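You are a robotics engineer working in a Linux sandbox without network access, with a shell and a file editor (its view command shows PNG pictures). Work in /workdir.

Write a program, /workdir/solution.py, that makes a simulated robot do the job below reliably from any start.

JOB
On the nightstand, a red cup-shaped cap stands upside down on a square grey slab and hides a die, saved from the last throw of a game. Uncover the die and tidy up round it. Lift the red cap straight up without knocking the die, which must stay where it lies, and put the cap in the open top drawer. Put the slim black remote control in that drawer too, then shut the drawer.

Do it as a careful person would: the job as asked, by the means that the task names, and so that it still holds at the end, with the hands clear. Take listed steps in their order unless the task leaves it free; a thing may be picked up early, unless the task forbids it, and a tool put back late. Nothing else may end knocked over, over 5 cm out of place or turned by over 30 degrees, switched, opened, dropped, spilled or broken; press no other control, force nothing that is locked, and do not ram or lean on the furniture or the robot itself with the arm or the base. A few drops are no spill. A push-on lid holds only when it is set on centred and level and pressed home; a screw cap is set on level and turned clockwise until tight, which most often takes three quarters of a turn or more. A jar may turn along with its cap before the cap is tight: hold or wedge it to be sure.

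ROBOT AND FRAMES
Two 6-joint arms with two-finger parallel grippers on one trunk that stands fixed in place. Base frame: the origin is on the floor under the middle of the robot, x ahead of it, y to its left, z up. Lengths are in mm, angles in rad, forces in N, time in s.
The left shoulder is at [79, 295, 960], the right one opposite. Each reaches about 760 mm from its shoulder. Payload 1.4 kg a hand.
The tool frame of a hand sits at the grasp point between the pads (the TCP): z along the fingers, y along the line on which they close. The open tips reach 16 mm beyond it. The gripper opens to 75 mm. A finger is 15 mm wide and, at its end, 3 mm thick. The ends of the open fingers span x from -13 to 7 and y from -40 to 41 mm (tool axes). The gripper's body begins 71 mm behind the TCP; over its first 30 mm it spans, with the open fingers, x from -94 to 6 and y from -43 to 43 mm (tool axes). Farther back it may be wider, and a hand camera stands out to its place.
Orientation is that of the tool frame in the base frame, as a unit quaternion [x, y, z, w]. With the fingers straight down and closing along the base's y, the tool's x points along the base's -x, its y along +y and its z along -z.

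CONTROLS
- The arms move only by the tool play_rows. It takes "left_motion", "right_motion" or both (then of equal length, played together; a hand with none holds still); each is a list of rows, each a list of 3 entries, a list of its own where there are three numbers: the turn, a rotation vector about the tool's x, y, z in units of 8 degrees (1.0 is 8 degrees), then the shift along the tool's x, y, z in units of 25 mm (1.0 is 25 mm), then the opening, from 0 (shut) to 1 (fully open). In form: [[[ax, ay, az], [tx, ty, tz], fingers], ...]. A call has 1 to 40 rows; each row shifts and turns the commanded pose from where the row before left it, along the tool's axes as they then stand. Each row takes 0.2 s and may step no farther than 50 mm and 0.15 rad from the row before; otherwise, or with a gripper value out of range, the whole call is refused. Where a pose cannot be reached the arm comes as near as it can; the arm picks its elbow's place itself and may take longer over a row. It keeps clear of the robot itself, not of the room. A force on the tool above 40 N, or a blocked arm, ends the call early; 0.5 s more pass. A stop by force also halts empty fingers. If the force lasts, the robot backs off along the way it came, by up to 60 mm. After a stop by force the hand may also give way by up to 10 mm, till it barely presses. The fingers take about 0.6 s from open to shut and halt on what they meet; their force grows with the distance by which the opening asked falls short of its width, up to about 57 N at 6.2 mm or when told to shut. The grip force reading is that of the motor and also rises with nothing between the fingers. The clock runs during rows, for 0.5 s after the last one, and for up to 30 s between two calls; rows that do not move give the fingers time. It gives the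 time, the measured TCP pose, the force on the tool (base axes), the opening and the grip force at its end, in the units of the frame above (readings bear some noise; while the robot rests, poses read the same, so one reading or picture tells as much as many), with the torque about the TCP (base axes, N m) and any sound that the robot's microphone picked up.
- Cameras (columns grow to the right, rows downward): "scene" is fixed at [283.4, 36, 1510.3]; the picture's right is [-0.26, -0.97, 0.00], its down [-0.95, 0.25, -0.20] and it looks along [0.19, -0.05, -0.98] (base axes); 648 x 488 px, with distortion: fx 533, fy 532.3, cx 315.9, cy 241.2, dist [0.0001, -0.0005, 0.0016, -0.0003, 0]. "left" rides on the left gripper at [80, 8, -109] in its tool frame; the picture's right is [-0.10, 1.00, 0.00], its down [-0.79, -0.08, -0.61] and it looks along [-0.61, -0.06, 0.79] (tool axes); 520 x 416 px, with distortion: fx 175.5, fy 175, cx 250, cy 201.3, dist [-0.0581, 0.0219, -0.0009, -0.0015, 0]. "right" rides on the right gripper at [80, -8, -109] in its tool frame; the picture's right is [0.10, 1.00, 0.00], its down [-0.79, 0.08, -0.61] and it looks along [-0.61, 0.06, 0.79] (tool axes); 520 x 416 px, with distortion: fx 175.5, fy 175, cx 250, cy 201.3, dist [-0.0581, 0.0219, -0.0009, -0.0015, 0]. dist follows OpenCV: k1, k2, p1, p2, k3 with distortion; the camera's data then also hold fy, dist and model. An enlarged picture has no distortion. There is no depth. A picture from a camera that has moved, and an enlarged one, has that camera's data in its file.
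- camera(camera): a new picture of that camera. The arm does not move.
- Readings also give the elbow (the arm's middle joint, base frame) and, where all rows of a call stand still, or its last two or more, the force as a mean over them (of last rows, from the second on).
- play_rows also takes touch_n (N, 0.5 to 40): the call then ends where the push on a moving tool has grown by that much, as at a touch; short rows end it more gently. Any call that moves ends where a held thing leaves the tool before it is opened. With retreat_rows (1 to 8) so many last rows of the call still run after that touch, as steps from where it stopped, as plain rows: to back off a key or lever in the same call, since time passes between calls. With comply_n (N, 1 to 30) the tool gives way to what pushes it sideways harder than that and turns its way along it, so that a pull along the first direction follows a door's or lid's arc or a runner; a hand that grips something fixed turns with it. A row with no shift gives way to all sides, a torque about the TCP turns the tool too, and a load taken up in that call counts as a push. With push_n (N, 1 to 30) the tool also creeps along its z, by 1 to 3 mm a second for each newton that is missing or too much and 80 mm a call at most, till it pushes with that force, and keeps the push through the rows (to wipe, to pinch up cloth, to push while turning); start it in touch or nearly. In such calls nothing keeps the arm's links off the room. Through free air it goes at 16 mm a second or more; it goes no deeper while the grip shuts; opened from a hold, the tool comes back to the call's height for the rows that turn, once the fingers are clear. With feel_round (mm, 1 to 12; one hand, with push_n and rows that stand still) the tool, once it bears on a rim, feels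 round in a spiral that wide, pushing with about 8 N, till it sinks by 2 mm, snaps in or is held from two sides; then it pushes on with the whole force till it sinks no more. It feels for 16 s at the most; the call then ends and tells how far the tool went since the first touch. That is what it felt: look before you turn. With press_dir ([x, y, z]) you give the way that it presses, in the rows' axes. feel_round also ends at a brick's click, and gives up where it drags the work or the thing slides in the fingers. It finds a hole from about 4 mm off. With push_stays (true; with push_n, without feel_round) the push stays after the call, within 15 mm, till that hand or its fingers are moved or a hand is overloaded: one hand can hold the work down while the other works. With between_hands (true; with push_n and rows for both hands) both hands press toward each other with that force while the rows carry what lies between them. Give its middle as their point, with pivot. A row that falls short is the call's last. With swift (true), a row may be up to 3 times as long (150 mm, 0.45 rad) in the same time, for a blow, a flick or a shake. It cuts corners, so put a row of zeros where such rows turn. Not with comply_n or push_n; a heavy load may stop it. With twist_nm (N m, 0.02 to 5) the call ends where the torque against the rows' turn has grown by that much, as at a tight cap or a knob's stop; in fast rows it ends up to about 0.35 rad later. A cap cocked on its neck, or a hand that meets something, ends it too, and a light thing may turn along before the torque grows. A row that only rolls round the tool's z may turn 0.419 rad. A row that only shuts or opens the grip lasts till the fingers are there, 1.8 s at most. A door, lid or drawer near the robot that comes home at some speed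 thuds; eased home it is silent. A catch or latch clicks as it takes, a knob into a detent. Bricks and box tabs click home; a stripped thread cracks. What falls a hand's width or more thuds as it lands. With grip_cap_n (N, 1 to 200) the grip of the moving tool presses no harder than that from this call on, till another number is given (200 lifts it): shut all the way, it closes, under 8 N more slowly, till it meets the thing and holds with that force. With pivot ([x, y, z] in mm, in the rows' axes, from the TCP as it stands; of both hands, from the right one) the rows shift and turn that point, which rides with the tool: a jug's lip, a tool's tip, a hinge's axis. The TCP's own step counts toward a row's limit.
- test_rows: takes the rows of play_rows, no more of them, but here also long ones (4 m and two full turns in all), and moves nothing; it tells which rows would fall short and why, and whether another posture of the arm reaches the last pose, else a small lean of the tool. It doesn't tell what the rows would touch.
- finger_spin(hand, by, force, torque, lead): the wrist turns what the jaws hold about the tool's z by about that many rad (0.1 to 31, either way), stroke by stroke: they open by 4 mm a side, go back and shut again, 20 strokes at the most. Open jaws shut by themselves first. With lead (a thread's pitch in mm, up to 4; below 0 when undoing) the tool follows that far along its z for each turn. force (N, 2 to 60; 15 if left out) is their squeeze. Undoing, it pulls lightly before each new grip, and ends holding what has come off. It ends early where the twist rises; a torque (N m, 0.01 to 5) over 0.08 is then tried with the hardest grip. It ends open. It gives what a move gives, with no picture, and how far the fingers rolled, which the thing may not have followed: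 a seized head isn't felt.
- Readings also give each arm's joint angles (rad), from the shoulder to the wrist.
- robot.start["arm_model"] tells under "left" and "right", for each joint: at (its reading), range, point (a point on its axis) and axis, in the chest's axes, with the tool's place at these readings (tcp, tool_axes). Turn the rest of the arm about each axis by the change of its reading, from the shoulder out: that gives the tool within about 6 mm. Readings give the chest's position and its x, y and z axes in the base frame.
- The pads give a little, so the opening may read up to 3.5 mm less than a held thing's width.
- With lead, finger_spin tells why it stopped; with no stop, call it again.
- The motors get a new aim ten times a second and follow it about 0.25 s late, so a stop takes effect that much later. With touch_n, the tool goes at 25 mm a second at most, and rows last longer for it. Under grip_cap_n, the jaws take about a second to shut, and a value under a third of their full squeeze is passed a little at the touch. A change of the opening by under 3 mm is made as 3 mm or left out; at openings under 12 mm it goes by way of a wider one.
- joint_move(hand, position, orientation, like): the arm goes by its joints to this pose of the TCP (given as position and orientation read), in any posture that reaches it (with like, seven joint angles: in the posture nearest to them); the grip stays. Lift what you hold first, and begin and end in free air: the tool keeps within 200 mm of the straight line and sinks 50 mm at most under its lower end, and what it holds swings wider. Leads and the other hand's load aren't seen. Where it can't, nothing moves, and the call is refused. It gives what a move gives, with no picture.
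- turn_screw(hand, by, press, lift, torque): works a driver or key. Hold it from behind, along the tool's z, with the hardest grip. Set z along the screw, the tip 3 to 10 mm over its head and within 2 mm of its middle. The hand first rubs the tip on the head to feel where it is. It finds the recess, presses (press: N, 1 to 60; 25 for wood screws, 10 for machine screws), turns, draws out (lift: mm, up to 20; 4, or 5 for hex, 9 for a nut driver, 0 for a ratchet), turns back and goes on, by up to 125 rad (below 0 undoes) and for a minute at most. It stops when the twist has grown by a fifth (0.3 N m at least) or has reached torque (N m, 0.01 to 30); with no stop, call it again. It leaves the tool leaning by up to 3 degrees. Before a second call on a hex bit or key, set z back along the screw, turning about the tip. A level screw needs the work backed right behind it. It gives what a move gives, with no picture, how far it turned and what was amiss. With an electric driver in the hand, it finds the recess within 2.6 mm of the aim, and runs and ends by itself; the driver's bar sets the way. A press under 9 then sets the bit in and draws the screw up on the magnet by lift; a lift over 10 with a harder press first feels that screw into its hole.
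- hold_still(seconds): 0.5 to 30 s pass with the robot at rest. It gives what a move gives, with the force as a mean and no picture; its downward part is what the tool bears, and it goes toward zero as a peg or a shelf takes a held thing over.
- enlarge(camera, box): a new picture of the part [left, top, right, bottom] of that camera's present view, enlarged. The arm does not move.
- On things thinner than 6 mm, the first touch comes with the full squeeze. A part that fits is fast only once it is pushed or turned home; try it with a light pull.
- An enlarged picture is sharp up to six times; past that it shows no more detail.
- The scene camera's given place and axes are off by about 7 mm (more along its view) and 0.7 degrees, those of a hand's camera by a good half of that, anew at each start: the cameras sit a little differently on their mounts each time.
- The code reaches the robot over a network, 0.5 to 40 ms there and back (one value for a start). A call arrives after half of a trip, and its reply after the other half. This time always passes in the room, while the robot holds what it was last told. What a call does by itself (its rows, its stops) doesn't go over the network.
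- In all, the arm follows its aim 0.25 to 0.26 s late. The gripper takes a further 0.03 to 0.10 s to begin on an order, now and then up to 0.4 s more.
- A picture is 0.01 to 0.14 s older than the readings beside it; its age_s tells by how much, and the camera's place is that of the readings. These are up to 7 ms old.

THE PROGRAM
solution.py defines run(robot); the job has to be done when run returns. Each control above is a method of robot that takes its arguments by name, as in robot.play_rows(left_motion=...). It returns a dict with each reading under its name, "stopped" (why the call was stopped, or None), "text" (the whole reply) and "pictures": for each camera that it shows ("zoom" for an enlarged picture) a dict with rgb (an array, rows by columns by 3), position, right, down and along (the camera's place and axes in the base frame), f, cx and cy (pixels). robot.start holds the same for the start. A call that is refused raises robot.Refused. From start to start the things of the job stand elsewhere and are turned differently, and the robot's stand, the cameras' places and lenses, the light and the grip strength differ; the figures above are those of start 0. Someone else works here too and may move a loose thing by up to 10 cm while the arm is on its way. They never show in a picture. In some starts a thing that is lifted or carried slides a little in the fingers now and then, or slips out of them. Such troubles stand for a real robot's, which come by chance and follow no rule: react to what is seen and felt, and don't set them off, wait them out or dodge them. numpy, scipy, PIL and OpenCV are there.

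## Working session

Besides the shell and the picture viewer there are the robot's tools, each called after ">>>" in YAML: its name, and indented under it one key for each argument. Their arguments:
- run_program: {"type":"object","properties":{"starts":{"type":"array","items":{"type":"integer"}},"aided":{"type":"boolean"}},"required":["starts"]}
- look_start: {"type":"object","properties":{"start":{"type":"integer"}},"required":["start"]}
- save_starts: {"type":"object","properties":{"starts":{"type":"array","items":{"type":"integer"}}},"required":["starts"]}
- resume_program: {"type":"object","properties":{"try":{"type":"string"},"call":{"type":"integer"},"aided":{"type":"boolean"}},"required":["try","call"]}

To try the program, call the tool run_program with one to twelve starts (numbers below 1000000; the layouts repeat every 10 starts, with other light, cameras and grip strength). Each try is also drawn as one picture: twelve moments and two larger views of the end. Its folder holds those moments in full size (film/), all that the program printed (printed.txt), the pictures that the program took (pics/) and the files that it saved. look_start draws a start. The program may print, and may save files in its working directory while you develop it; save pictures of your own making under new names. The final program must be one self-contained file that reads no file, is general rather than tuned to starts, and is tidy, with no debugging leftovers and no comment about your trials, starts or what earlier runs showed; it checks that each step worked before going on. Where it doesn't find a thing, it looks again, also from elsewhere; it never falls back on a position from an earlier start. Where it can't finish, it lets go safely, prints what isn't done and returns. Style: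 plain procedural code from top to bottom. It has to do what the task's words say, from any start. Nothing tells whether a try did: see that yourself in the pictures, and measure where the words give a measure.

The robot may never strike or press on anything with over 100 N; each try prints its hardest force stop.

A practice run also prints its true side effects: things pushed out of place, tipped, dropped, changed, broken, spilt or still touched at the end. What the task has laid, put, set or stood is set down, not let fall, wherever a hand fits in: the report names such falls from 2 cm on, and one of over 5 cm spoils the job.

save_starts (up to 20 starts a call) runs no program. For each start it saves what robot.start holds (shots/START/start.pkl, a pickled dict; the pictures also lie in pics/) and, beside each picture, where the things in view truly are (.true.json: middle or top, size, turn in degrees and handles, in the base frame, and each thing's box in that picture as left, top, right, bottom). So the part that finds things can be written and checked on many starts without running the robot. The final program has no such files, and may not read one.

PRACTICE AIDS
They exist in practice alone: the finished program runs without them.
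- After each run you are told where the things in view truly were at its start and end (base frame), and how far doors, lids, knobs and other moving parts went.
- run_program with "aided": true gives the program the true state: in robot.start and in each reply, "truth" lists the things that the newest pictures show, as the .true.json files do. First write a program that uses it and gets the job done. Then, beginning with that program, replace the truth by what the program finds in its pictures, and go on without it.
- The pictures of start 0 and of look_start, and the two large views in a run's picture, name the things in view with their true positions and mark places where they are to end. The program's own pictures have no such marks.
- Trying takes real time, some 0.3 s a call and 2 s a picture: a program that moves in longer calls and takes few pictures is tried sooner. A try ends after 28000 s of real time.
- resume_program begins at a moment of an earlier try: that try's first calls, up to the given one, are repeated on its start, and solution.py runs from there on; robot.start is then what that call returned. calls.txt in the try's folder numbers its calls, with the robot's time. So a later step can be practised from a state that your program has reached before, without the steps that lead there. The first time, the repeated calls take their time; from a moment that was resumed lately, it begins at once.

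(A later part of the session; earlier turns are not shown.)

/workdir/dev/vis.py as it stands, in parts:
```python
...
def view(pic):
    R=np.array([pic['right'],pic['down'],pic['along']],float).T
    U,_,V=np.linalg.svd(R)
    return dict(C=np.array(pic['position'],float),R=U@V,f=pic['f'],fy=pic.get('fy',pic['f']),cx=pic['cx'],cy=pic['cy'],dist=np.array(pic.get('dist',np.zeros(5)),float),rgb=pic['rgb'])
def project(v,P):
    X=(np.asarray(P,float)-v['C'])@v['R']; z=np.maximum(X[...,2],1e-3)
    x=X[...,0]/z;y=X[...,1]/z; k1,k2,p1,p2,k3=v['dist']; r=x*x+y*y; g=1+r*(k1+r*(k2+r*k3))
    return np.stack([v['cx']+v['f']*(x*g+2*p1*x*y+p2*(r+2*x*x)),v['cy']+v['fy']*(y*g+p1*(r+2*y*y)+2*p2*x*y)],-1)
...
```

```bash
cd /workdir; ls; ls dev runs; cat dev/base.py; cat dev/e3.py
```

```text
dev
pics
runs
shots
solution.py
start0
dev:
a.png
b.png
base.py
cal0.py
e1.py
e2.py
e3.py
e4.py
g0.png
g12.png
g16.png
g4.png
g8.png
geo.pkl
geo.py
h.png
jerr.py
kin.py
reach.py
reg.py
reg0.pkl
sc0.npy
selfc.py
shots
show.py
show2.py
tile.py
truecam.py
vis.py

runs:
002_start0
003_start0
004_start2
005_start1
005_start10
005_start2
005_start3
005_start4
005_start5
005_start6
005_start7
005_start8
005_start9
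import pickle, numpy as np
from scipy.spatial.transform import Rotation as Rot
np.set_printoptions(precision=2,suppress=True,linewidth=170)
def Rx(a): c,s=np.cos(a),np.sin(a); return np.array([[1,0,0],[0,c,-s],[0,s,c]])
def Ry(a): c,s=np.cos(a),np.sin(a); return np.array([[c,0,s],[0,1,0],[-s,0,c]])
def Rz(a): c,s=np.cos(a),np.sin(a); return np.array([[c,-s,0],[s,c,0],[0,0,1]])
def pose(az,tilt,roll=0):
    return Rz(np.radians(az))@Ry(np.pi-np.radians(tilt))@Rx(np.radians(roll))
LOG=[]; CMD={}; G={'left':1.0,'right':1.0}
def rd(r,h): return np.array(r[h+'_position']),Rot.from_quat(r[h+'_orientation']).as_matrix()
def init(robot):
    LOG.append(('start',robot.start,None))
    for h in('left','right'): CMD[h]=rd(robot.start,h)
def go(robot,h,p,R,g=None,step=25,tag='',still=2,**kw):
    p0,R0=CMD[h]; p=np.array(p,float)
    if g is not None: G[h]=g
    w=Rot.from_matrix(R0.T@R).as_rotvec()
    n=int(max(1,np.ceil(np.linalg.norm(p-p0)/step),np.ceil(np.linalg.norm(w)/0.1)))
    rows=[];Rc=R0
    for i in range(n):
        rows.append([list(np.degrees(w/n)/8),list(Rc.T@(p-p0)/n/25),G[h]]); Rc=Rc@Rot.from_rotvec(w/n).as_matrix()
    rows+=[[[0,0,0],[0,0,0],G[h]]]*still
    for i in range(0,len(rows),40): r=robot.play_rows(**{h+'_motion':rows[i:i+40]},**kw)
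    CMD[h]=(p,R); pm,Rm=rd(r,h)
    print(tag,h,'t',r['t'],'cmd',p,'err',pm-p,'deg',np.degrees(Rot.from_matrix(Rm@R.T).as_rotvec()),'F',r[h+'_wrist_force'],'w',r[h+'_grip_width'],r['stopped'],list(r.get('pictures',{})))
    LOG.append((tag,r,dict(CMD)))
    return r
def cam(robot,c,tag=''):
    r=robot.camera(camera=c); LOG.append(('cam:'+c+':'+tag,r,dict(CMD))); return r
def zoom(robot,c,box,tag=''):
    r=robot.enlarge(camera=c,box=[int(b) for b in box]); LOG.append(('zoom:'+c+':'+tag,r,dict(CMD))); return r
def save(): pickle.dump(LOG,open('log.pkl','wb'))
import re
SIDE={'left':1,'right':-1}
def ik(side,p,R):
    w=p-R@np.array([44,0,166.3])
    d=w[:2]-np.array([60,300*side]); a=np.arctan2(d[1],d[0]); r=np.hypot(*d)
    M=Rz(-a)@R
    b=-np.arcsin(M[1,2]); s=np.arctan2(M[0,2],M[2,2])%(2*np.pi); c=np.arctan2(M[1,0],M[1,1])
    u=r-20-74*np.sin(s); v=w[2]-960-74*np.cos(s)
    L=np.hypot(u,v); l1,l2=264,np.hypot(245,60)
    e=np.arccos((L*L-l1*l1-l2*l2)/(2*l1*l2)); q2=np.arctan2(u,v)-np.arctan2(l2*np.sin(e),l1+l2*np.cos(e)); q4=e+np.arctan2(60,245)
    return np.array([a,q2,q4,s-q2-q4,b,c])
def fk(side,q):
    A=Rz(q[0]); p=np.array([60,300*side,960.])+A@[20,0,0]
    A=A@Ry(q[1]); p=p+A@[0,0,264]; A=A@Ry(q[2]); p=p+A@[-60,0,245]; A=A@Ry(q[3]); p=p+A@[0,0,74]
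    A=A@Rx(q[4])@Rz(q[5]); return p+A@[44,0,166.3],A
def joints(r,h):
    q=np.delete(r[h+'_joint angles'],2); s=SIDE[h]; return np.array([-s*q[0],q[1],q[2],q[3],-s*(q[4]-np.pi/2),-s*q[5]])
ST={}
def path(robot,h,Q,tag='',**kw):
    p0,R0=CMD[h]; rows=[]
    for q in Q:
        p,R=fk(SIDE[h],q); rows.append([list(np.degrees(Rot.from_matrix(R0.T@R).as_rotvec())/8),list(R0.T@(p-p0)/25),G[h]]); p0,R0=p,R
    r=robot.play_rows(**{h+'_motion':rows},**kw); CMD[h]=(p0,R0); ST[h]=r; LOG.append((tag,r,dict(CMD)))
    if r['stopped'] or 'reach' in r['text']: print(r['text'][-400:])
    return r
def jm(robot,h,p,R):
    p=np.array(p,float); r=robot.joint_move(hand=h,position=list(p),orientation=list(Rot.from_matrix(R).as_quat())); CMD[h]=(p,R); ST[h]=r; LOG.append(('jm',r,dict(CMD)))
    print('jm t',r['t'],rd(r,h)[0]-p,'jerr',np.round((joints(r,h)-ik(SIDE[h],p,R))*1e3),'jvsik',np.round((joints(r,h)-ik(SIDE[h],*rd(r,h)))*1e3)); return r
BAND=np.array([3,13,5,3,3,3])*1e-3
def creep(robot,h,p,R,T0,tag=''):
    s=SIDE[h]; q=ik(s,*rd(ST[h],h)); qc=ik(s,*CMD[h]); e=ik(s,p,R)-q; o=qc-q; sg=np.sign(e)
    act=np.abs(e)>np.array([1,1.5,2,3,4,6])*1e-3
    pre=np.where(act,sg*np.maximum(sg*o,BAND),o); n=int(np.ceil(np.linalg.norm(p-rd(ST[h],h)[0])/4))+1
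    r=path(robot,h,[q+pre+e*act*k/n for k in range(n+1)],tag)
    print(tag,'rel',rd(r,h)[0]-T0,'off',rd(r,h)[0]-p,'e',np.round(e*1e3),'pre',np.round(pre*1e3),'now',np.round((ik(s,*CMD[h])-ik(s,*rd(r,h)))*1e3))
def run(robot):
    init(robot)
    jm(robot,'right',[280,-320,900],pose(0,0)); h='left'
    jm(robot,h,[400,300,880],pose(0,0))
    for T,R in ((np.array([660,140,730.]),pose(-15,38)),(np.array([450,100,720.]),pose(-20,0))):
        jm(robot,h,T+[0,0,50],R)
        for i in range(3): creep(robot,h,T,R,T,'down')
        for i in range(2): creep(robot,h,T+[1,3,0],R,T,'side')
        T=rd(ST[h],h)[0]
        for z in(3,6,10,15,22,30,40): creep(robot,h,T+[0,0,z],R,T,'up')
    jm(robot,'left',[280,320,900],pose(0,0))
    h='right'; out=[]
    for y in(-200,-100,0,80):
      for z in(560,700):
        for az,t,ro in((0,0,0),(90,0,0),(0,35,0),(90,0,-25),(60,30,0),(0,-20,0)):
            R=pose(az,t,ro); p0,R0=CMD[h]; a=np.array([330,y,760.]); b=np.array([330,y,z]); c=np.array([90,y,z])
            rows=[[list(np.degrees(Rot.from_matrix(R0.T@R).as_rotvec())/8),list(R0.T@(a-p0)/25),1],[[0,0,0],list(R.T@(b-a)/25),1]]+[[[0,0,0],list(R.T@(c-b)/25/30),1]]*30
            tx=robot.test_rows(right_motion=rows)['text']; out.append((y,z,az,t,ro,tx))
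    pickle.dump(out,open('probe.pkl','wb'))
    R=pose(90,0); G[h]=0
    go(robot,h,*CMD[h],still=4)
    jm(robot,h,[255,-60,680],R)
    r=go(robot,h,[250,-60,545],R,step=10); cam(robot,'scene')
    for i in range(14):
        r=go(robot,h,CMD[h][0]+[8,0,0],R,step=4,tag='push'); print('     ',r['right_mean force'],r['right_wrist_torque'],np.round((ik(-1,*CMD[h])-joints(r,h))*1e3))
    cam(robot,'scene')
    save()
```

```bash
cd /workdir; cat dev/vis.py dev/reg.py dev/e4.py dev/tile.py; ls runs/005_start1 runs/005_start1/pics; cat shots/0/pics/*scene*.true.json | head -c 3000
```

```text
import numpy as np, cv2
from scipy.spatial.transform import Rotation as Rot
def view(pic):
    R=np.array([pic['right'],pic['down'],pic['along']],float).T
    U,_,V=np.linalg.svd(R)
    return dict(C=np.array(pic['position'],float),R=U@V,f=pic['f'],fy=pic.get('fy',pic['f']),cx=pic['cx'],cy=pic['cy'],dist=np.array(pic.get('dist',np.zeros(5)),float),rgb=pic['rgb'])
def project(v,P):
    X=(np.asarray(P,float)-v['C'])@v['R']; z=np.maximum(X[...,2],1e-3)
    x=X[...,0]/z;y=X[...,1]/z; k1,k2,p1,p2,k3=v['dist']; r=x*x+y*y; g=1+r*(k1+r*(k2+r*k3))
    return np.stack([v['cx']+v['f']*(x*g+2*p1*x*y+p2*(r+2*x*x)),v['cy']+v['fy']*(y*g+p1*(r+2*y*y)+2*p2*x*y)],-1)
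def rays(v,uv):
    uv=np.asarray(uv,float); K=np.array([[v['f'],0,v['cx']],[0,v['fy'],v['cy']],[0,0,1]])
    n=cv2.undistortPointsIter(uv.reshape(-1,1,2),K,v['dist'],None,None,(3,30,1e-6)).reshape(uv.shape)
    return np.concatenate([n,np.ones(n.shape[:-1]+(1,))],-1)@v['R'].T
def hit(v,uv,z):
    d=rays(v,uv); return v['C']+d*((z-v['C'][2])/d[...,2:])
def moved(v,x): return dict(v,C=v['C']+x[:3],R=Rot.from_rotvec(x[3:6]).as_matrix()@v['R'])
from vis import *
from scipy.optimize import least_squares
TOP=600.
def sample(v,P):
    uv=project(v,P).astype(np.float32); h,w=v['rgb'].shape[:2]
    X=(P-v['C'])@v['R']
    ok=(X[...,2]>0.45*np.linalg.norm(X,axis=-1))&(uv[...,0]>1)&(uv[...,0]<w-2)&(uv[...,1]>1)&(uv[...,1]<h-2)
    return cv2.remap(v['rgb'].astype(np.float32),uv[...,0],uv[...,1],cv2.INTER_CUBIC),ok
def wood(rgb):
    r,g,b=np.moveaxis(cv2.GaussianBlur(rgb,(0,0),1.0)+1,-1,0)
    m=(g/r>.55)&(g/r<.92)&(b/r<.72)&(r>70)
    m=cv2.morphologyEx(m.astype(np.uint8),cv2.MORPH_CLOSE,np.ones((9,9)))
    return cv2.erode(m,np.ones((7,7)))>0
def grain(rgb,ok):
    g=np.log(rgb[...,1]+rgb[...,2]+20); w=ok.astype(np.float32)
    bl=lambda s:cv2.GaussianBlur(g*w,(0,0),s)/(cv2.GaussianBlur(w,(0,0),s)+1e-4)
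    return (bl(1.3)-bl(6))*w
def locate(v,M,verbose=False):
    P,G,ok0=M; x=np.zeros(6)
    for rad,half in((30,35),(8,22),(3,18)):
        w=moved(v,x); rgb,ok=sample(w,P); ok&=wood(rgb)
        d=np.linalg.norm(P-w['C'],axis=-1); ok&=d*d/(w['C'][2]-TOP)/w['f']<6
        g=grain(rgb,ok); A=[];B=[];Wt=[]
        for i in range(half+rad,g.shape[0]-half-rad,half):
            for j in range(half+rad,g.shape[1]-half-rad,half):
                s=np.s_[i-half:i+half+1,j-half:j+half+1]
                if (ok[s]&ok0[s]).mean()<.6: continue
                c=cv2.matchTemplate(G[i-half-rad:i+half+rad+1,j-half-rad:j+half+rad+1],g[s],cv2.TM_CCORR_NORMED)
                a,b=np.unravel_index(c.argmax(),c.shape)
                if c[a,b]<.45 or min(a,b)==0 or max(a,b)==2*rad: continue
                n=c[a-1:a+2,b-1:b+2].astype(float); gr=np.array([n[2,1]-n[0,1],n[1,2]-n[1,0]])/2
                m=(n[2,2]+n[0,0]-n[0,2]-n[2,0])/4
                H=-np.array([[n[2,1]+n[0,1]-2*n[1,1],m],[m,n[1,2]+n[1,0]-2*n[1,1]]])
                if np.linalg.eigvalsh(H)[0]<1e-4: continue
                o=np.array([a-rad,b-rad])+np.clip(np.linalg.solve(H,gr),-1,1)
                A.append(P[i,j]+np.r_[o,0]);B.append(P[i,j]);Wt.append(np.linalg.cholesky(H/(1.05-c[a,b])*4).T)
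        if len(A)<5: return None
        A=np.array(A);Wt=np.array(Wt);D=(np.array(B)-w['C'])@w['R']
        def res(x):
            u=moved(v,x); d=D@u['R'].T; e=(u['C']+d*((TOP-u['C'][2])/d[:,2:])-A)[:,:2]
            return np.einsum('nij,nj->ni',Wt,e)
        for sc in((8,4,2,1) if rad>10 else(2,1,.5)):
            x=least_squares(lambda x:np.r_[res(x).ravel(),x[:3]/30,x[3:]/.15],x,loss='cauchy',f_scale=sc,x_scale=[1,1,1,.005,.005,.005]).x
        e=np.linalg.norm(res(x),axis=1)
        if verbose: print('   ',rad,len(A),(e<1).sum(),np.median(e),x[:3],np.degrees(x[3:]))
    return x,(e<1).sum(),len(e)
if __name__=='__main__':
    import pickle,time
    np.set_printoptions(precision=2,suppress=True,linewidth=170)
    L=pickle.load(open('/workdir/runs/002_start0/log.pkl','rb')); sx=np.load('sc0.npy')
    Z=[moved(view(l[1]['pictures']['zoom']),sx) for l in L if l[0].startswith('zoom:scene')]
    X,Y=np.meshgrid(np.arange(480,1030.),np.arange(-320,240.),indexing='ij'); P=np.stack([X,Y,X*0+TOP],-1)
    rgb,ok=sample(Z[0],P); r2,o2=sample(Z[1],P); rgb[o2]=r2[o2]
    ok&=wood(rgb)&(X>515)&(Y<190)&(Y>-270); M=(P,grain(rgb,ok),ok)
    out={}
    for i,l in enumerate(L):
        if l[0].startswith('mv') or l[0]=='': last=l[1]
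        if l[0].startswith('cam:left') or l[0].startswith('zoom:left'):
            v=view(list(l[1]['pictures'].values())[0]); t=time.time(); o=locate(v,M,i<14)
            if o is None: print(i,None); continue
            x=o[0]; out[i]=x; p=np.array(last['left_position']); tcp=v['C']+x[:3]+Rot.from_rotvec(x[3:]).apply(p-v['C'])
            print(i,l[0],p,'cam',x[:3],np.degrees(x[3:]),'tcp',tcp-p,o[1:],'%.1fs'%(time.time()-t))
            if i==17:
                r,o=sample(moved(v,x),P); o&=wood(r)
                cv2.imwrite('a.png',np.hstack([np.clip(128+M[1]*900,0,255),np.clip(128+grain(r,o)*900,0,255)]))
    pickle.dump(out,open('reg0.pkl','wb'))
def jm(robot,h,p,R):
    p=np.array(p,float); r=robot.joint_move(hand=h,position=list(p),orientation=list(Rot.from_matrix(R).as_quat())); CMD[h]=(p,R); LOG.append(('jm',r,dict(CMD))); return r
def run(robot):
    init(robot)
    jm(robot,'left',[280,320,900],pose(0,0)); jm(robot,'right',[280,-320,900],pose(0,0))
    for x in(0,320):
        for y in(0,241): zoom(robot,'scene',[x,y,x+328,y+247])
    for h,P in(('left',[([440,160,790],pose(-20,15)),([520,120,730],pose(-20,30))]),('right',[([430,-60,790],pose(35,20)),([500,30,730],pose(35,35))])):
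        cam(robot,h)
        for p,R in P:
            jm(robot,h,p,R); robot.hold_still(seconds=.5); cam(robot,h)
        jm(robot,h,[280,320 if h=='left' else -320,900],pose(0,0))
    save()
import sys,cv2,numpy as np
out=sys.argv[1]; n=int(sys.argv[2]); ims=[cv2.imread(f) for f in sys.argv[3:]]
h=max(i.shape[0] for i in ims); w=max(i.shape[1] for i in ims)
ims=[cv2.copyMakeBorder(i,0,h-i.shape[0],0,w-i.shape[1],0) for i in ims]
while len(ims)%n: ims.append(ims[0]*0)
cv2.imwrite(out,np.vstack([np.hstack(ims[i:i+n]) for i in range(0,len(ims),n)]))
runs/005_start1:
calls.txt
film
film.png
log.pkl
pics
printed.txt
solution.py

runs/005_start1/pics:
000_left.json
000_left.png
000_right.json
000_right.png
000_scene.json
000_scene.png
003_zoom.json
003_zoom.png
004_zoom.json
004_zoom.png
005_zoom.json
005_zoom.png
006_zoom.json
006_zoom.png
007_left.json
007_left.png
010_left.json
010_left.png
014_left.json
014_left.png
016_right.json
016_right.png
019_right.json
019_right.png
023_right.json
023_right.png
{"time_s": 0.0, "things": [{"name": "lid", "centre": [610.0, 140.0, 644.0], "size": [57.0, 57.0, 52.0], "yaw": 90.0, "tilt": 0, "foot_top_z": [618.0, 670.0], "box": [189, 150, 227, 191]}, {"name": "top nightstand drawer compartment", "top": [404.0, -37.0, 437.0], "size": [380.0, 280.0], "yaw": -90.0}, {"name": "television remote", "centre": [657.0, 23.0, 607.0], "size": [34.0, 140.0, 14.0], "yaw": 97.0, "tilt": 0, "foot_top_z": [600.0, 614.0], "box": [248, 100, 293, 174]}, {"name": "top nightstand drawer", "centre": [405.0, -37.0, 469.0], "handles": [[198.0, -37.0, 485.0]], "moves": "slides", "axis": [-1.0, 0.0, 0.0], "now": 270.0, "shut_open": [0.0, 330.0], "box": [215, 202, 499, 402]}, {"name": "plaster model base", "centre": [610.0, 140.0, 609.0], "size": [90.0, 90.0, 18.0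], "yaw": 90.0, "tilt": 0, "foot_top_z": [600.0, 618.0], "box": [182, 146, 243, 207]}, {"name": "remote power button", "centre": [627.0, 19.0, 616.0], "handles": [[627.0, 19.0, 617.0]], "moves": "slides", "axis": [0.0, 0.0, -1.0], "now": -0.0, "shut_open": [0.0, 2.0], "box": [270, 145, 282, 155]}, {"name": "quarter", "centre": [385.0, 118.0, 438.0], "size": [24.0, 24.0, 2.0], "yaw": -154.0, "tilt": 0, "foot_top_z": [437.0, 439.0], "box": [258, 297, 270, 310]}, {"name": "remote source button", "centre": [650.0, 22.0, 616.0], "handles": [[650.0, 22.0, 617.0]], "moves": "slides", "axis": [0.0, 0.0, -1.0], "now": -0.0, "shut_open": [0.0, 2.0], "box": [265, 133, 278, 144]}, {"name": "quarter", "centre": [341.0, 119.0, 438.0], "size": [24.0, 24.0, 2.0], "yaw": -15.0, "tilt": 0, "foot_top_z": [437.0, 439.0], "box": [263, 319, 275, 331]}, {"name": "quarter", "centre": [427.0, 118.0, 438.0], "size": [24.0, 24.0, 2.0], "yaw": -65.0, "tilt": 0, "foot_top_z": [437.0, 439.0], "box": [254, 278, 265, 290]}, {"name": "quarter", "centre": [299.0, 118.0, 438.0], "size": [24.0, 24.0, 2.0], "yaw": -73.0, "tilt": 0, "foot_top_z": [437.0, 439.0], "box": [269, 340, 281, 352]}, {"name": "dime", "centre": [383.0, 79.0, 438.0], "size": [18.0, 18.0, 1.0], "yaw": -155.0, "tilt": 0, "foot_top_z": [437.0, 438.0], "box": [279, 295, 288, 304]}, {"name": "dime", "centre": [343.0, 76.0, 438.0], "size": [18.0, 18.0, 1.0], "yaw": -54.0, "tilt": 0, "foot_top_z": [437.0, 438.0], "box": [285, 314, 294, 323]}, {"name": "dime", "centre": [426.0, 77.0, 438.0], "size": [18.0, 18.0, 1.0], "yaw": -159.0, "tilt": 0, "foot_top_z": [437.0, 438.0], "box": [275, 274, 284, 283]}, {"name": "remote louder button", "centre": [673.0, 25.0, 616.0], "handles": [[673.0, 25.0, 617.0]], "moves": "slides", "axis": [0.0, 0.0, -1.0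], "now": -0.0, "shut_open": [0.0, 2.0], "box": [260, 122, 273, 132]}, {"name": "dime", "centre": [298.0, 79.0, 438.0], "size": [18.0, 18.0, 1.0], "yaw": -42.0, "tilt": 0, "foot_top_z": [437.0, 438.0], "box": [289, 336, 299, 345]}]}
```

```bash
cd /workdir; python3 dev/tile.py dev/a.png 3 runs/005_start{1,2,3,5,6,9}/pics/003_zoom.png; python3 - <<'E'
import pickle,numpy as np,cv2
ims=[]
for s in range(1,11):
    L=pickle.load(open(f'runs/005_start{s}/log.pkl','rb'))
    Z=[l[1]['pictures']['zoom'] for l in L if l[0].startswith('zoom')]
    print(s,[(z['rgb'].shape,round(z['f'],1),round(z['cx'],1),round(z['cy'],1)) for z in Z], L[0][1]['pictures']['scene']['rgb'].shape, L[0][1]['pictures']['scene']['position'],L[0][1]['pictures']['scene']['f'])
E
cat runs/005_start1/pics/003_zoom.json; cat start0/pics/000_scene.json | head -c 800
```

```text
1 [((488, 648, 3), 1083.9, 622.6, 476.1), ((488, 648, 3), 1088.2, 623.4, 0.9), ((488, 648, 3), 1083.2, -7.0, 476.1), ((488, 648, 3), 1088.2, -8.0, 0.9)] (488, 648, 3) [ 435.2 -223.7 1510. ] 551.5
2 [((488, 648, 3), 764.3, 622.5, 476.1), ((488, 648, 3), 768.6, 623.6, 1.0), ((488, 648, 3), 763.2, -6.7, 476.1), ((488, 648, 3), 768.4, -8.2, 1.2)] (488, 648, 3) [ 522.9  106.2 1597. ] 389.4
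3 [((488, 648, 3), 878.2, 622.6, 476.1), ((488, 648, 3), 882.4, 623.4, 1.0), ((488, 648, 3), 877.4, -6.8, 476.1), ((488, 648, 3), 882.4, -8.1, 1.0)] (488, 648, 3) [ 336.3   48.  1597.2] 447.2
4 [((488, 648, 3), 1169.4, 622.8, 476.1), ((488, 648, 3), 1173.4, 623.4, 0.9), ((488, 648, 3), 1168.6, -7.1, 476.1), ((488, 648, 3), 1173.4, -7.9, 0.9)] (488, 648, 3) [  21.7  -80.8 1451.6] 594.8
5 [((488, 648, 3), 1071.8, 622.6, 476.1), ((488, 648, 3), 1076.1, 623.4, 0.9), ((488, 648, 3), 1071.0, -6.9, 476.1), ((488, 648, 3), 1076.1, -8.0, 0.9)] (488, 648, 3) [ 624.2  -63.6 1475.6] 545.4
6 [((488, 648, 3), 1307.1, 622.8, 476.1), ((488, 648, 3), 1311.0, 623.4, 0.7), ((488, 648, 3), 1306.2, -7.1, 476.1), ((488, 648, 3), 1310.6, -7.8, 0.9)] (488, 648, 3) [ 397.7  143.  2266. ] 664.6
7 [((488, 648, 3), 1163.8, 622.8, 476.1), ((488, 648, 3), 1167.7, 623.4, 0.9), ((488, 648, 3), 1163.0, -7.1, 476.1), ((488, 648, 3), 1167.7, -7.9, 0.9)] (488, 648, 3) [ 306.2   76.1 1504.8] 591.9
8 [((488, 648, 3), 958.5, 622.6, 476.1), ((488, 648, 3), 962.7, 623.5, 0.9), ((488, 648, 3), 957.6, -6.9, 476.1), ((488, 648, 3), 962.4, -8.0, 1.0)] (488, 648, 3) [ 449.3  -94.5 1501.8] 487.8
9 [((488, 648, 3), 925.2, 622.6, 476.1), ((488, 648, 3), 929.6, 623.4, 1.0), ((488, 648, 3), 924.3, -6.8, 476.1), ((488, 648, 3), 929.6, -8.1, 1.0)] (488, 648, 3) [ 524.2 -151.2 1504.6] 471.1
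10 [((488, 648, 3), 1127.3, 622.6, 476.1), ((488, 648, 3), 1131.4, 623.4, 0.9), ((488, 648, 3), 1126.5, -6.9, 476.1), ((488, 648, 3), 1131.4, -7.9, 0.9)] (488, 648, 3) [ 100.7 -136.2 1471.8] 573.6
{"position": [435.2, -223.7, 1510.0], "right": [0.9894, -0.1452, 0.0], "down": [-0.1383, -0.9422, -0.305], "along": [0.0443, 0.3018, -0.9523], "f": 1083.9, "cx": 622.6, "cy": 476.1, "age_s": 0.018}{"position": [283.4, 36.0, 1510.3], "right": [-0.2561, -0.9666, 0.0], "down": [-0.9476, 0.2511, -0.1977], "along": [0.1911, -0.0506, -0.9803], "f": 533.0, "cx": 315.9, "cy": 241.2, "fy": 532.3, "dist": [0.0001, -0.0005, 0.0016, -0.0003, 0], "model": "radial", "age_s": 0.054}
```

View /workdir/start0/pics/000_scene.png

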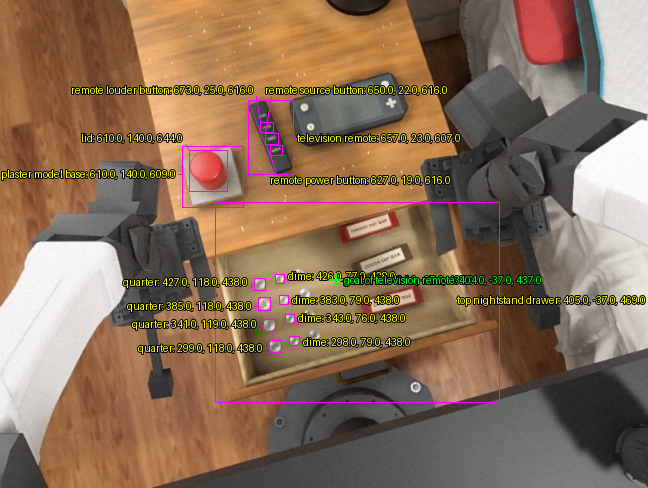

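```bash
cd /workdir/dev; cat > data.py <<'E'
import pickle,json,numpy as np,cv2
from vis import *
np.set_printoptions(precision=2,suppress=True,linewidth=170)
def stitch(Z):
    h,w=Z[0]['rgb'].shape[:2]
    f=max(z['f'] for z in Z)
    cx=max(z['cx']*f/z['f'] for z in Z); cy=max(z['cy']*f/z['f'] for z in Z)
    W=int(cx+max((w-1-z['cx'])*f/z['f'] for z in Z)); H=int(cy+max((h-1-z['cy'])*f/z['f'] for z in Z))
    out=np.zeros((H,W,3),np.float32); n=np.zeros((H,W,1),np.float32)
    for z in Z:
        k=f/z['f']; A=np.array([[k,0,cx-k*z['cx']],[0,k,cy-k*z['cy']]])
        m=cv2.warpAffine(np.ones((h,w),np.float32),A,(W,H))[...,None]
        out+=m*cv2.warpAffine(z['rgb'].astype(np.float32),A,(W,H),flags=cv2.INTER_CUBIC,borderMode=cv2.BORDER_REPLICATE); n+=m
    return dict(view(Z[0]),f=f,fy=f,cx=cx,cy=cy,rgb=np.clip(out/np.maximum(n,1e-3),0,255))
def load(s): return pickle.load(open(f'/workdir/runs/005_start{s}/log.pkl','rb'))
def scene(L): return stitch([l[1]['pictures']['zoom'] for l in L if l[0].startswith('zoom:scene')])
def truth(s):
    T={}
    for c in('scene','left','right'):
        for t in json.load(open(f'/workdir/shots/{s}/pics/000_{c}.true.json'))['things']: T.setdefault(t['name'],t)
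    return T
if __name__=='__main__':
    ims=[]
    for s in range(1,11):
        v=scene(load(s)); cv2.imwrite(f's{s}.png',v['rgb'][...,::-1]); ims.append(cv2.resize(v['rgb'][...,::-1],(640,480),interpolation=cv2.INTER_AREA))
    cv2.imwrite('a.png',np.vstack([np.hstack(ims[:3]),np.hstack(ims[3:6])])); cv2.imwrite('b.png',np.vstack([np.hstack(ims[6:8]),np.hstack(ims[8:10])]))
E
python3 data.py
```

```text
[ WARN:0@0.378] global loadsave.cpp:1063 imwrite_ Unsupported depth image for selected encoder is fallbacked to CV_8U.
```

View /workdir/dev/a.png

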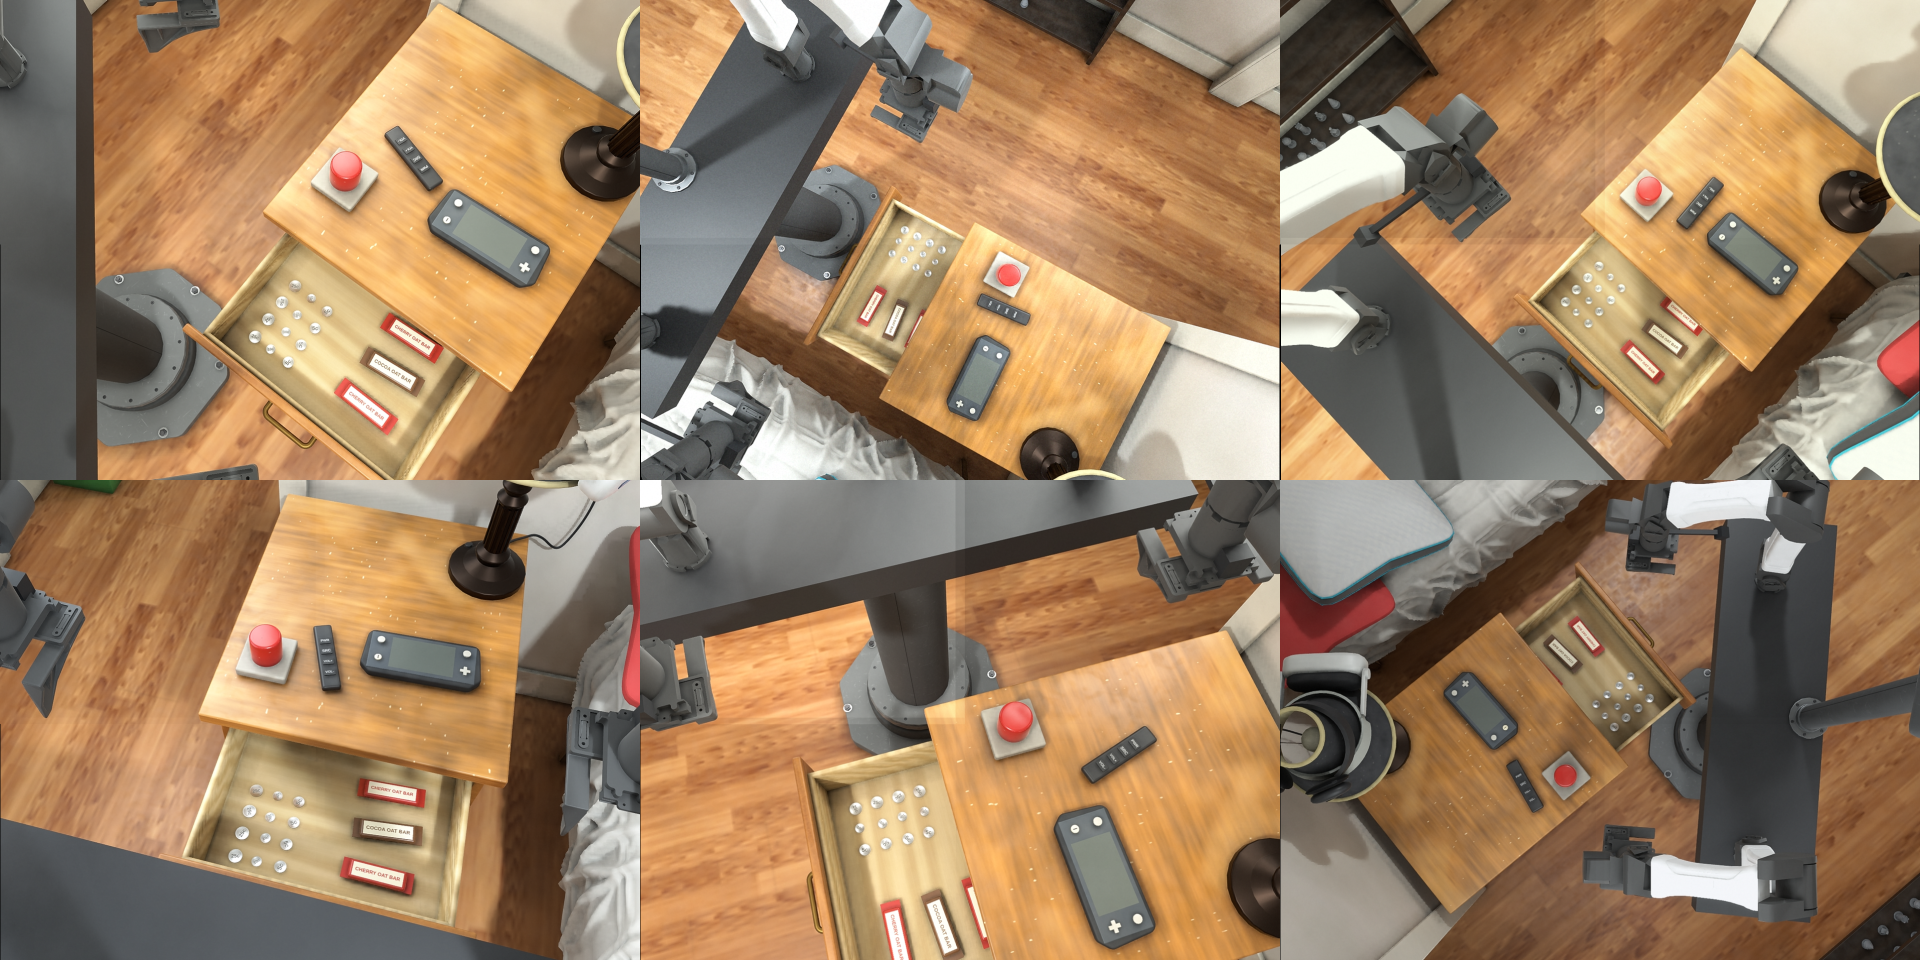

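View /workdir/dev/b.png

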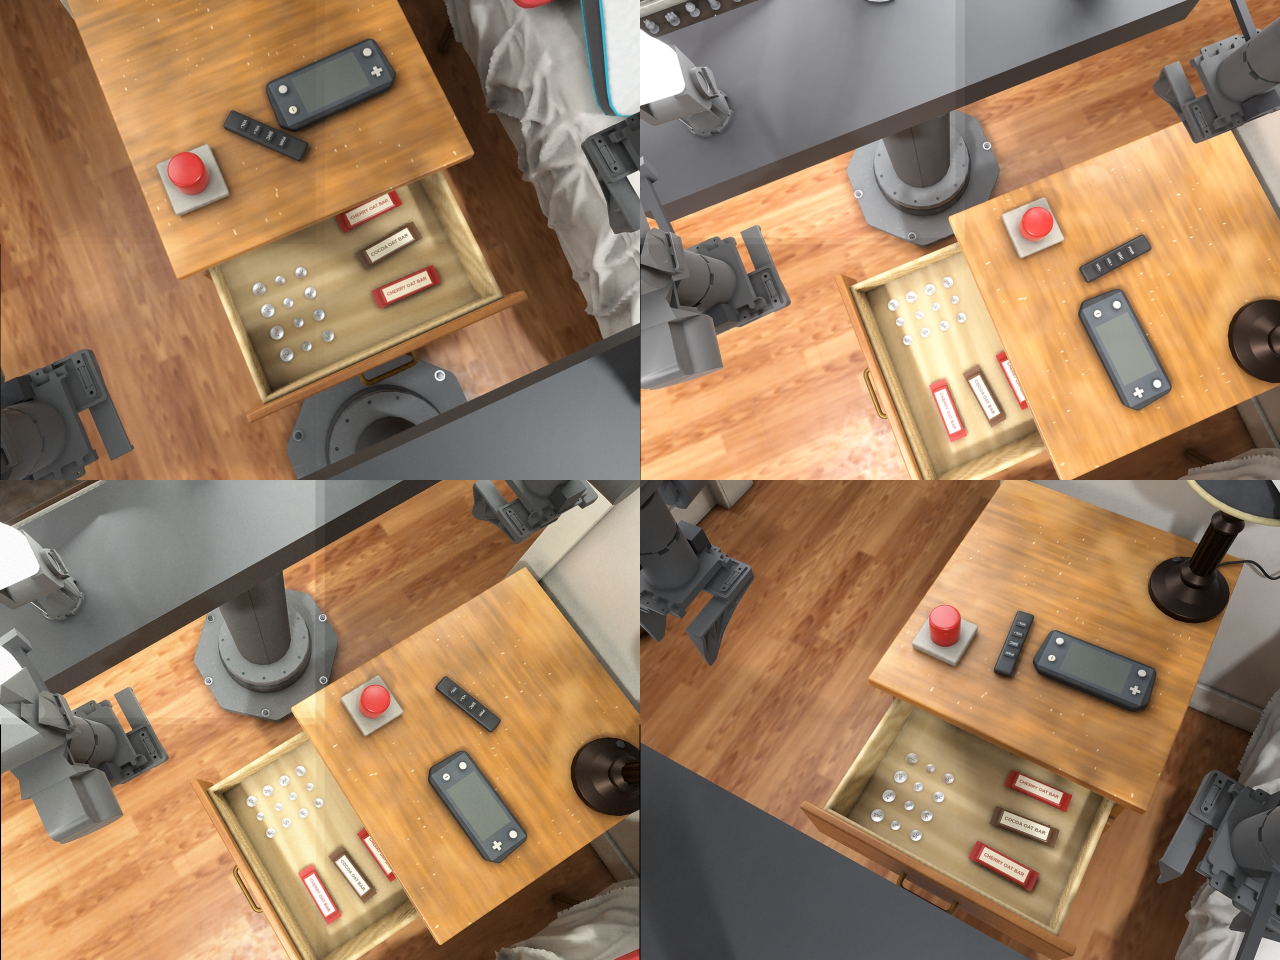

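```bash
cd /workdir/dev; cat > col.py <<'E'
from data import *
def frame(T):
    d=T['top nightstand drawer compartment']; yaw=np.radians(d['yaw']+90); u=np.array([np.cos(yaw),np.sin(yaw)]); return np.array(d['top'][:2])+68*u,yaw
def w(o,yaw,P):
    P=np.array(P,float); c,s=np.cos(yaw),np.sin(yaw); return np.stack([o[0]+c*P[...,0]-s*P[...,1],o[1]+s*P[...,0]+c*P[...,1],P[...,2]],-1)
def grid(u0,u1,v0,v1,z):
    U,V=np.meshgrid(np.linspace(u0,u1,20),np.linspace(v0,v1,20)); return np.stack([U,V,U*0+z],-1)
def col(v,P):
    uv=project(v,P).astype(np.float32); c=cv2.remap(v['rgb'].astype(np.float32),uv[...,0],uv[...,1],1).reshape(-1,3); c=c[c.sum(1)>10]+1
    if len(c)<10: return ' '*38
    g=np.percentile(c[:,1]/c[:,0],[5,50,95]); b=np.percentile(c[:,2]/c[:,0],[5,50,95]); return 'R%3d g %.2f %.2f %.2f b %.2f %.2f %.2f'%(np.median(c[:,0]),*g,*b)
if __name__=='__main__':
  for s in range(20):
    v=view(pickle.load(open(f'shots/{s}/start.pkl','rb'))['pictures']['scene']) if s==0 or s>10 else scene(load(s))
    T=truth(s); o,yaw=frame(T); c=T['lid']['centre']; r=T['television remote']['centre']
    print(s,'tab',col(v,w(o,yaw,grid(20,70,-200,200,600))),'|bir',col(v,w(o,yaw,grid(-170,-60,-50,40,437))),'|cap',col(v,w(c,0,grid(-8,8,-8,8,665)))[:22],'|rem',col(v,w(r,0,grid(-5,5,-5,5,614)))[:4])
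E
python3 col.py; python3 tile.py a.png 3 ../runs/005_start{1,5,7}/pics/007_left.png ../runs/005_start{1,5,7}/pics/014_left.png ../runs/005_start{1,5,7}/pics/023_right.png
```

```text
0 tab R196 g 0.69 0.70 0.76 b 0.37 0.40 0.51 |bir R164 g 0.54 0.84 0.86 b 0.42 0.59 0.64 |cap R232 g 0.36 0.40 0.49  |rem R 72
1 tab R247 g 0.73 0.76 0.84 b 0.40 0.48 0.59 |bir R243 g 0.74 0.90 0.93 b 0.53 0.65 0.72 |cap R255 g 0.70 0.72 0.74  |rem R118
2 tab R218 g 0.72 0.74 0.83 b 0.40 0.43 0.55 |bir R190 g 0.48 0.88 0.91 b 0.40 0.65 0.70 |cap R255 g 0.37 0.40 0.43  |rem R 89
3 tab R228 g 0.71 0.73 0.85 b 0.37 0.41 0.57 |bir R208 g 0.84 0.87 0.90 b 0.57 0.61 0.66 |cap R252 g 0.54 0.63 0.70  |rem R103
4 tab R226 g 0.73 0.75 0.83 b 0.42 0.48 0.63 |bir R200 g 0.44 0.88 0.91 b 0.38 0.66 0.71 |cap R255 g 0.43 0.60 0.64  |rem R 91
5 tab R231 g 0.71 0.72 0.74 b 0.39 0.43 0.47 |bir R241 g 0.43 0.87 0.90 b 0.38 0.63 0.69 |cap R243 g 0.35 0.40 0.50  |rem R 84
6 tab R156 g 0.70 0.71 0.73 b 0.39 0.43 0.46 |bir R159 g 0.53 0.87 0.89 b 0.44 0.64 0.68 |cap R180 g 0.27 0.28 0.31  |rem R 58
7 tab R194 g 0.69 0.71 0.73 b 0.37 0.41 0.45 |bir R181 g 0.47 0.85 0.87 b 0.40 0.61 0.66 |cap R227 g 0.32 0.34 0.37  |rem R 55
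8 tab R250 g 0.72 0.74 0.81 b 0.42 0.47 0.52 |bir R255 g 0.50 0.92 1.00 b 0.45 0.73 0.99 |cap R255 g 0.34 0.36 0.38  |rem R 82
9 tab R226 g 0.71 0.73 0.76 b 0.39 0.42 0.47 |bir R246 g 0.75 0.91 0.96 b 0.57 0.68 0.78 |cap R241 g 0.44 0.53 0.59  |rem R 71
10 tab R203 g 0.70 0.73 0.78 b 0.41 0.47 0.58 |bir R176 g 0.40 0.86 0.88 b 0.34 0.63 0.69 |cap R209 g 0.25 0.31 0.57  |rem R 68
11 tab R194 g 0.70 0.71 0.73 b 0.35 0.39 0.45 |bir R189 g 0.50 0.87 0.98 b 0.43 0.64 0.89 |cap R211 g 0.28 0.30 0.31  |rem R 59
12 tab R190 g 0.71 0.75 1.02 b 0.42 0.52 1.07 |bir R169 g 0.45 0.85 0.88 b 0.39 0.64 0.69 |cap R222 g 0.36 0.49 0.55  |rem R 73
13 tab R198 g 0.71 0.73 0.74 b 0.38 0.41 0.46 |bir R170 g 0.85 0.87 0.89 b 0.58 0.63 0.68 |cap R225 g 0.31 0.32 0.35  |rem R 61
14 tab R185 g 0.71 0.74 1.02 b 0.42 0.48 1.02 |bir R163 g 0.46 0.85 0.87 b 0.39 0.61 0.67 |cap R223 g 0.35 0.41 0.49  |rem R 64
15 tab R199 g 0.78 0.79 0.82 b 0.46 0.51 0.58 |bir R208 g 0.75 0.95 0.98 b 0.61 0.75 0.80 |cap R224 g 0.49 0.55 0.61  |rem R 81
16 tab R183 g 0.70 0.71 0.81 b 0.37 0.41 0.64 |bir R194 g 0.85 0.87 0.89 b 0.61 0.65 0.68 |cap R190 g 0.33 0.35 0.39  |rem R 57
17 tab R173 g 0.70 0.74 0.99 b 0.38 0.48 0.97 |bir R151 g 0.48 0.85 0.87 b 0.37 0.59 0.63 |cap R217 g 0.52 0.56 0.58  |rem R 87
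18 tab R184 g 0.70 0.72 1.03 b 0.38 0.42 1.04 |bir R199 g 0.85 0.88 0.89 b 0.61 0.65 0.69 |cap R209 g 0.42 0.49 0.54  |rem R 77
19 tab R208 g 0.69 0.71 0.72 b 0.39 0.43 0.46 |bir R213 g 0.46 0.85 0.88 b 0.41 0.64 0.69 |cap R216 g 0.31 0.33 0.39  |rem R 79
```

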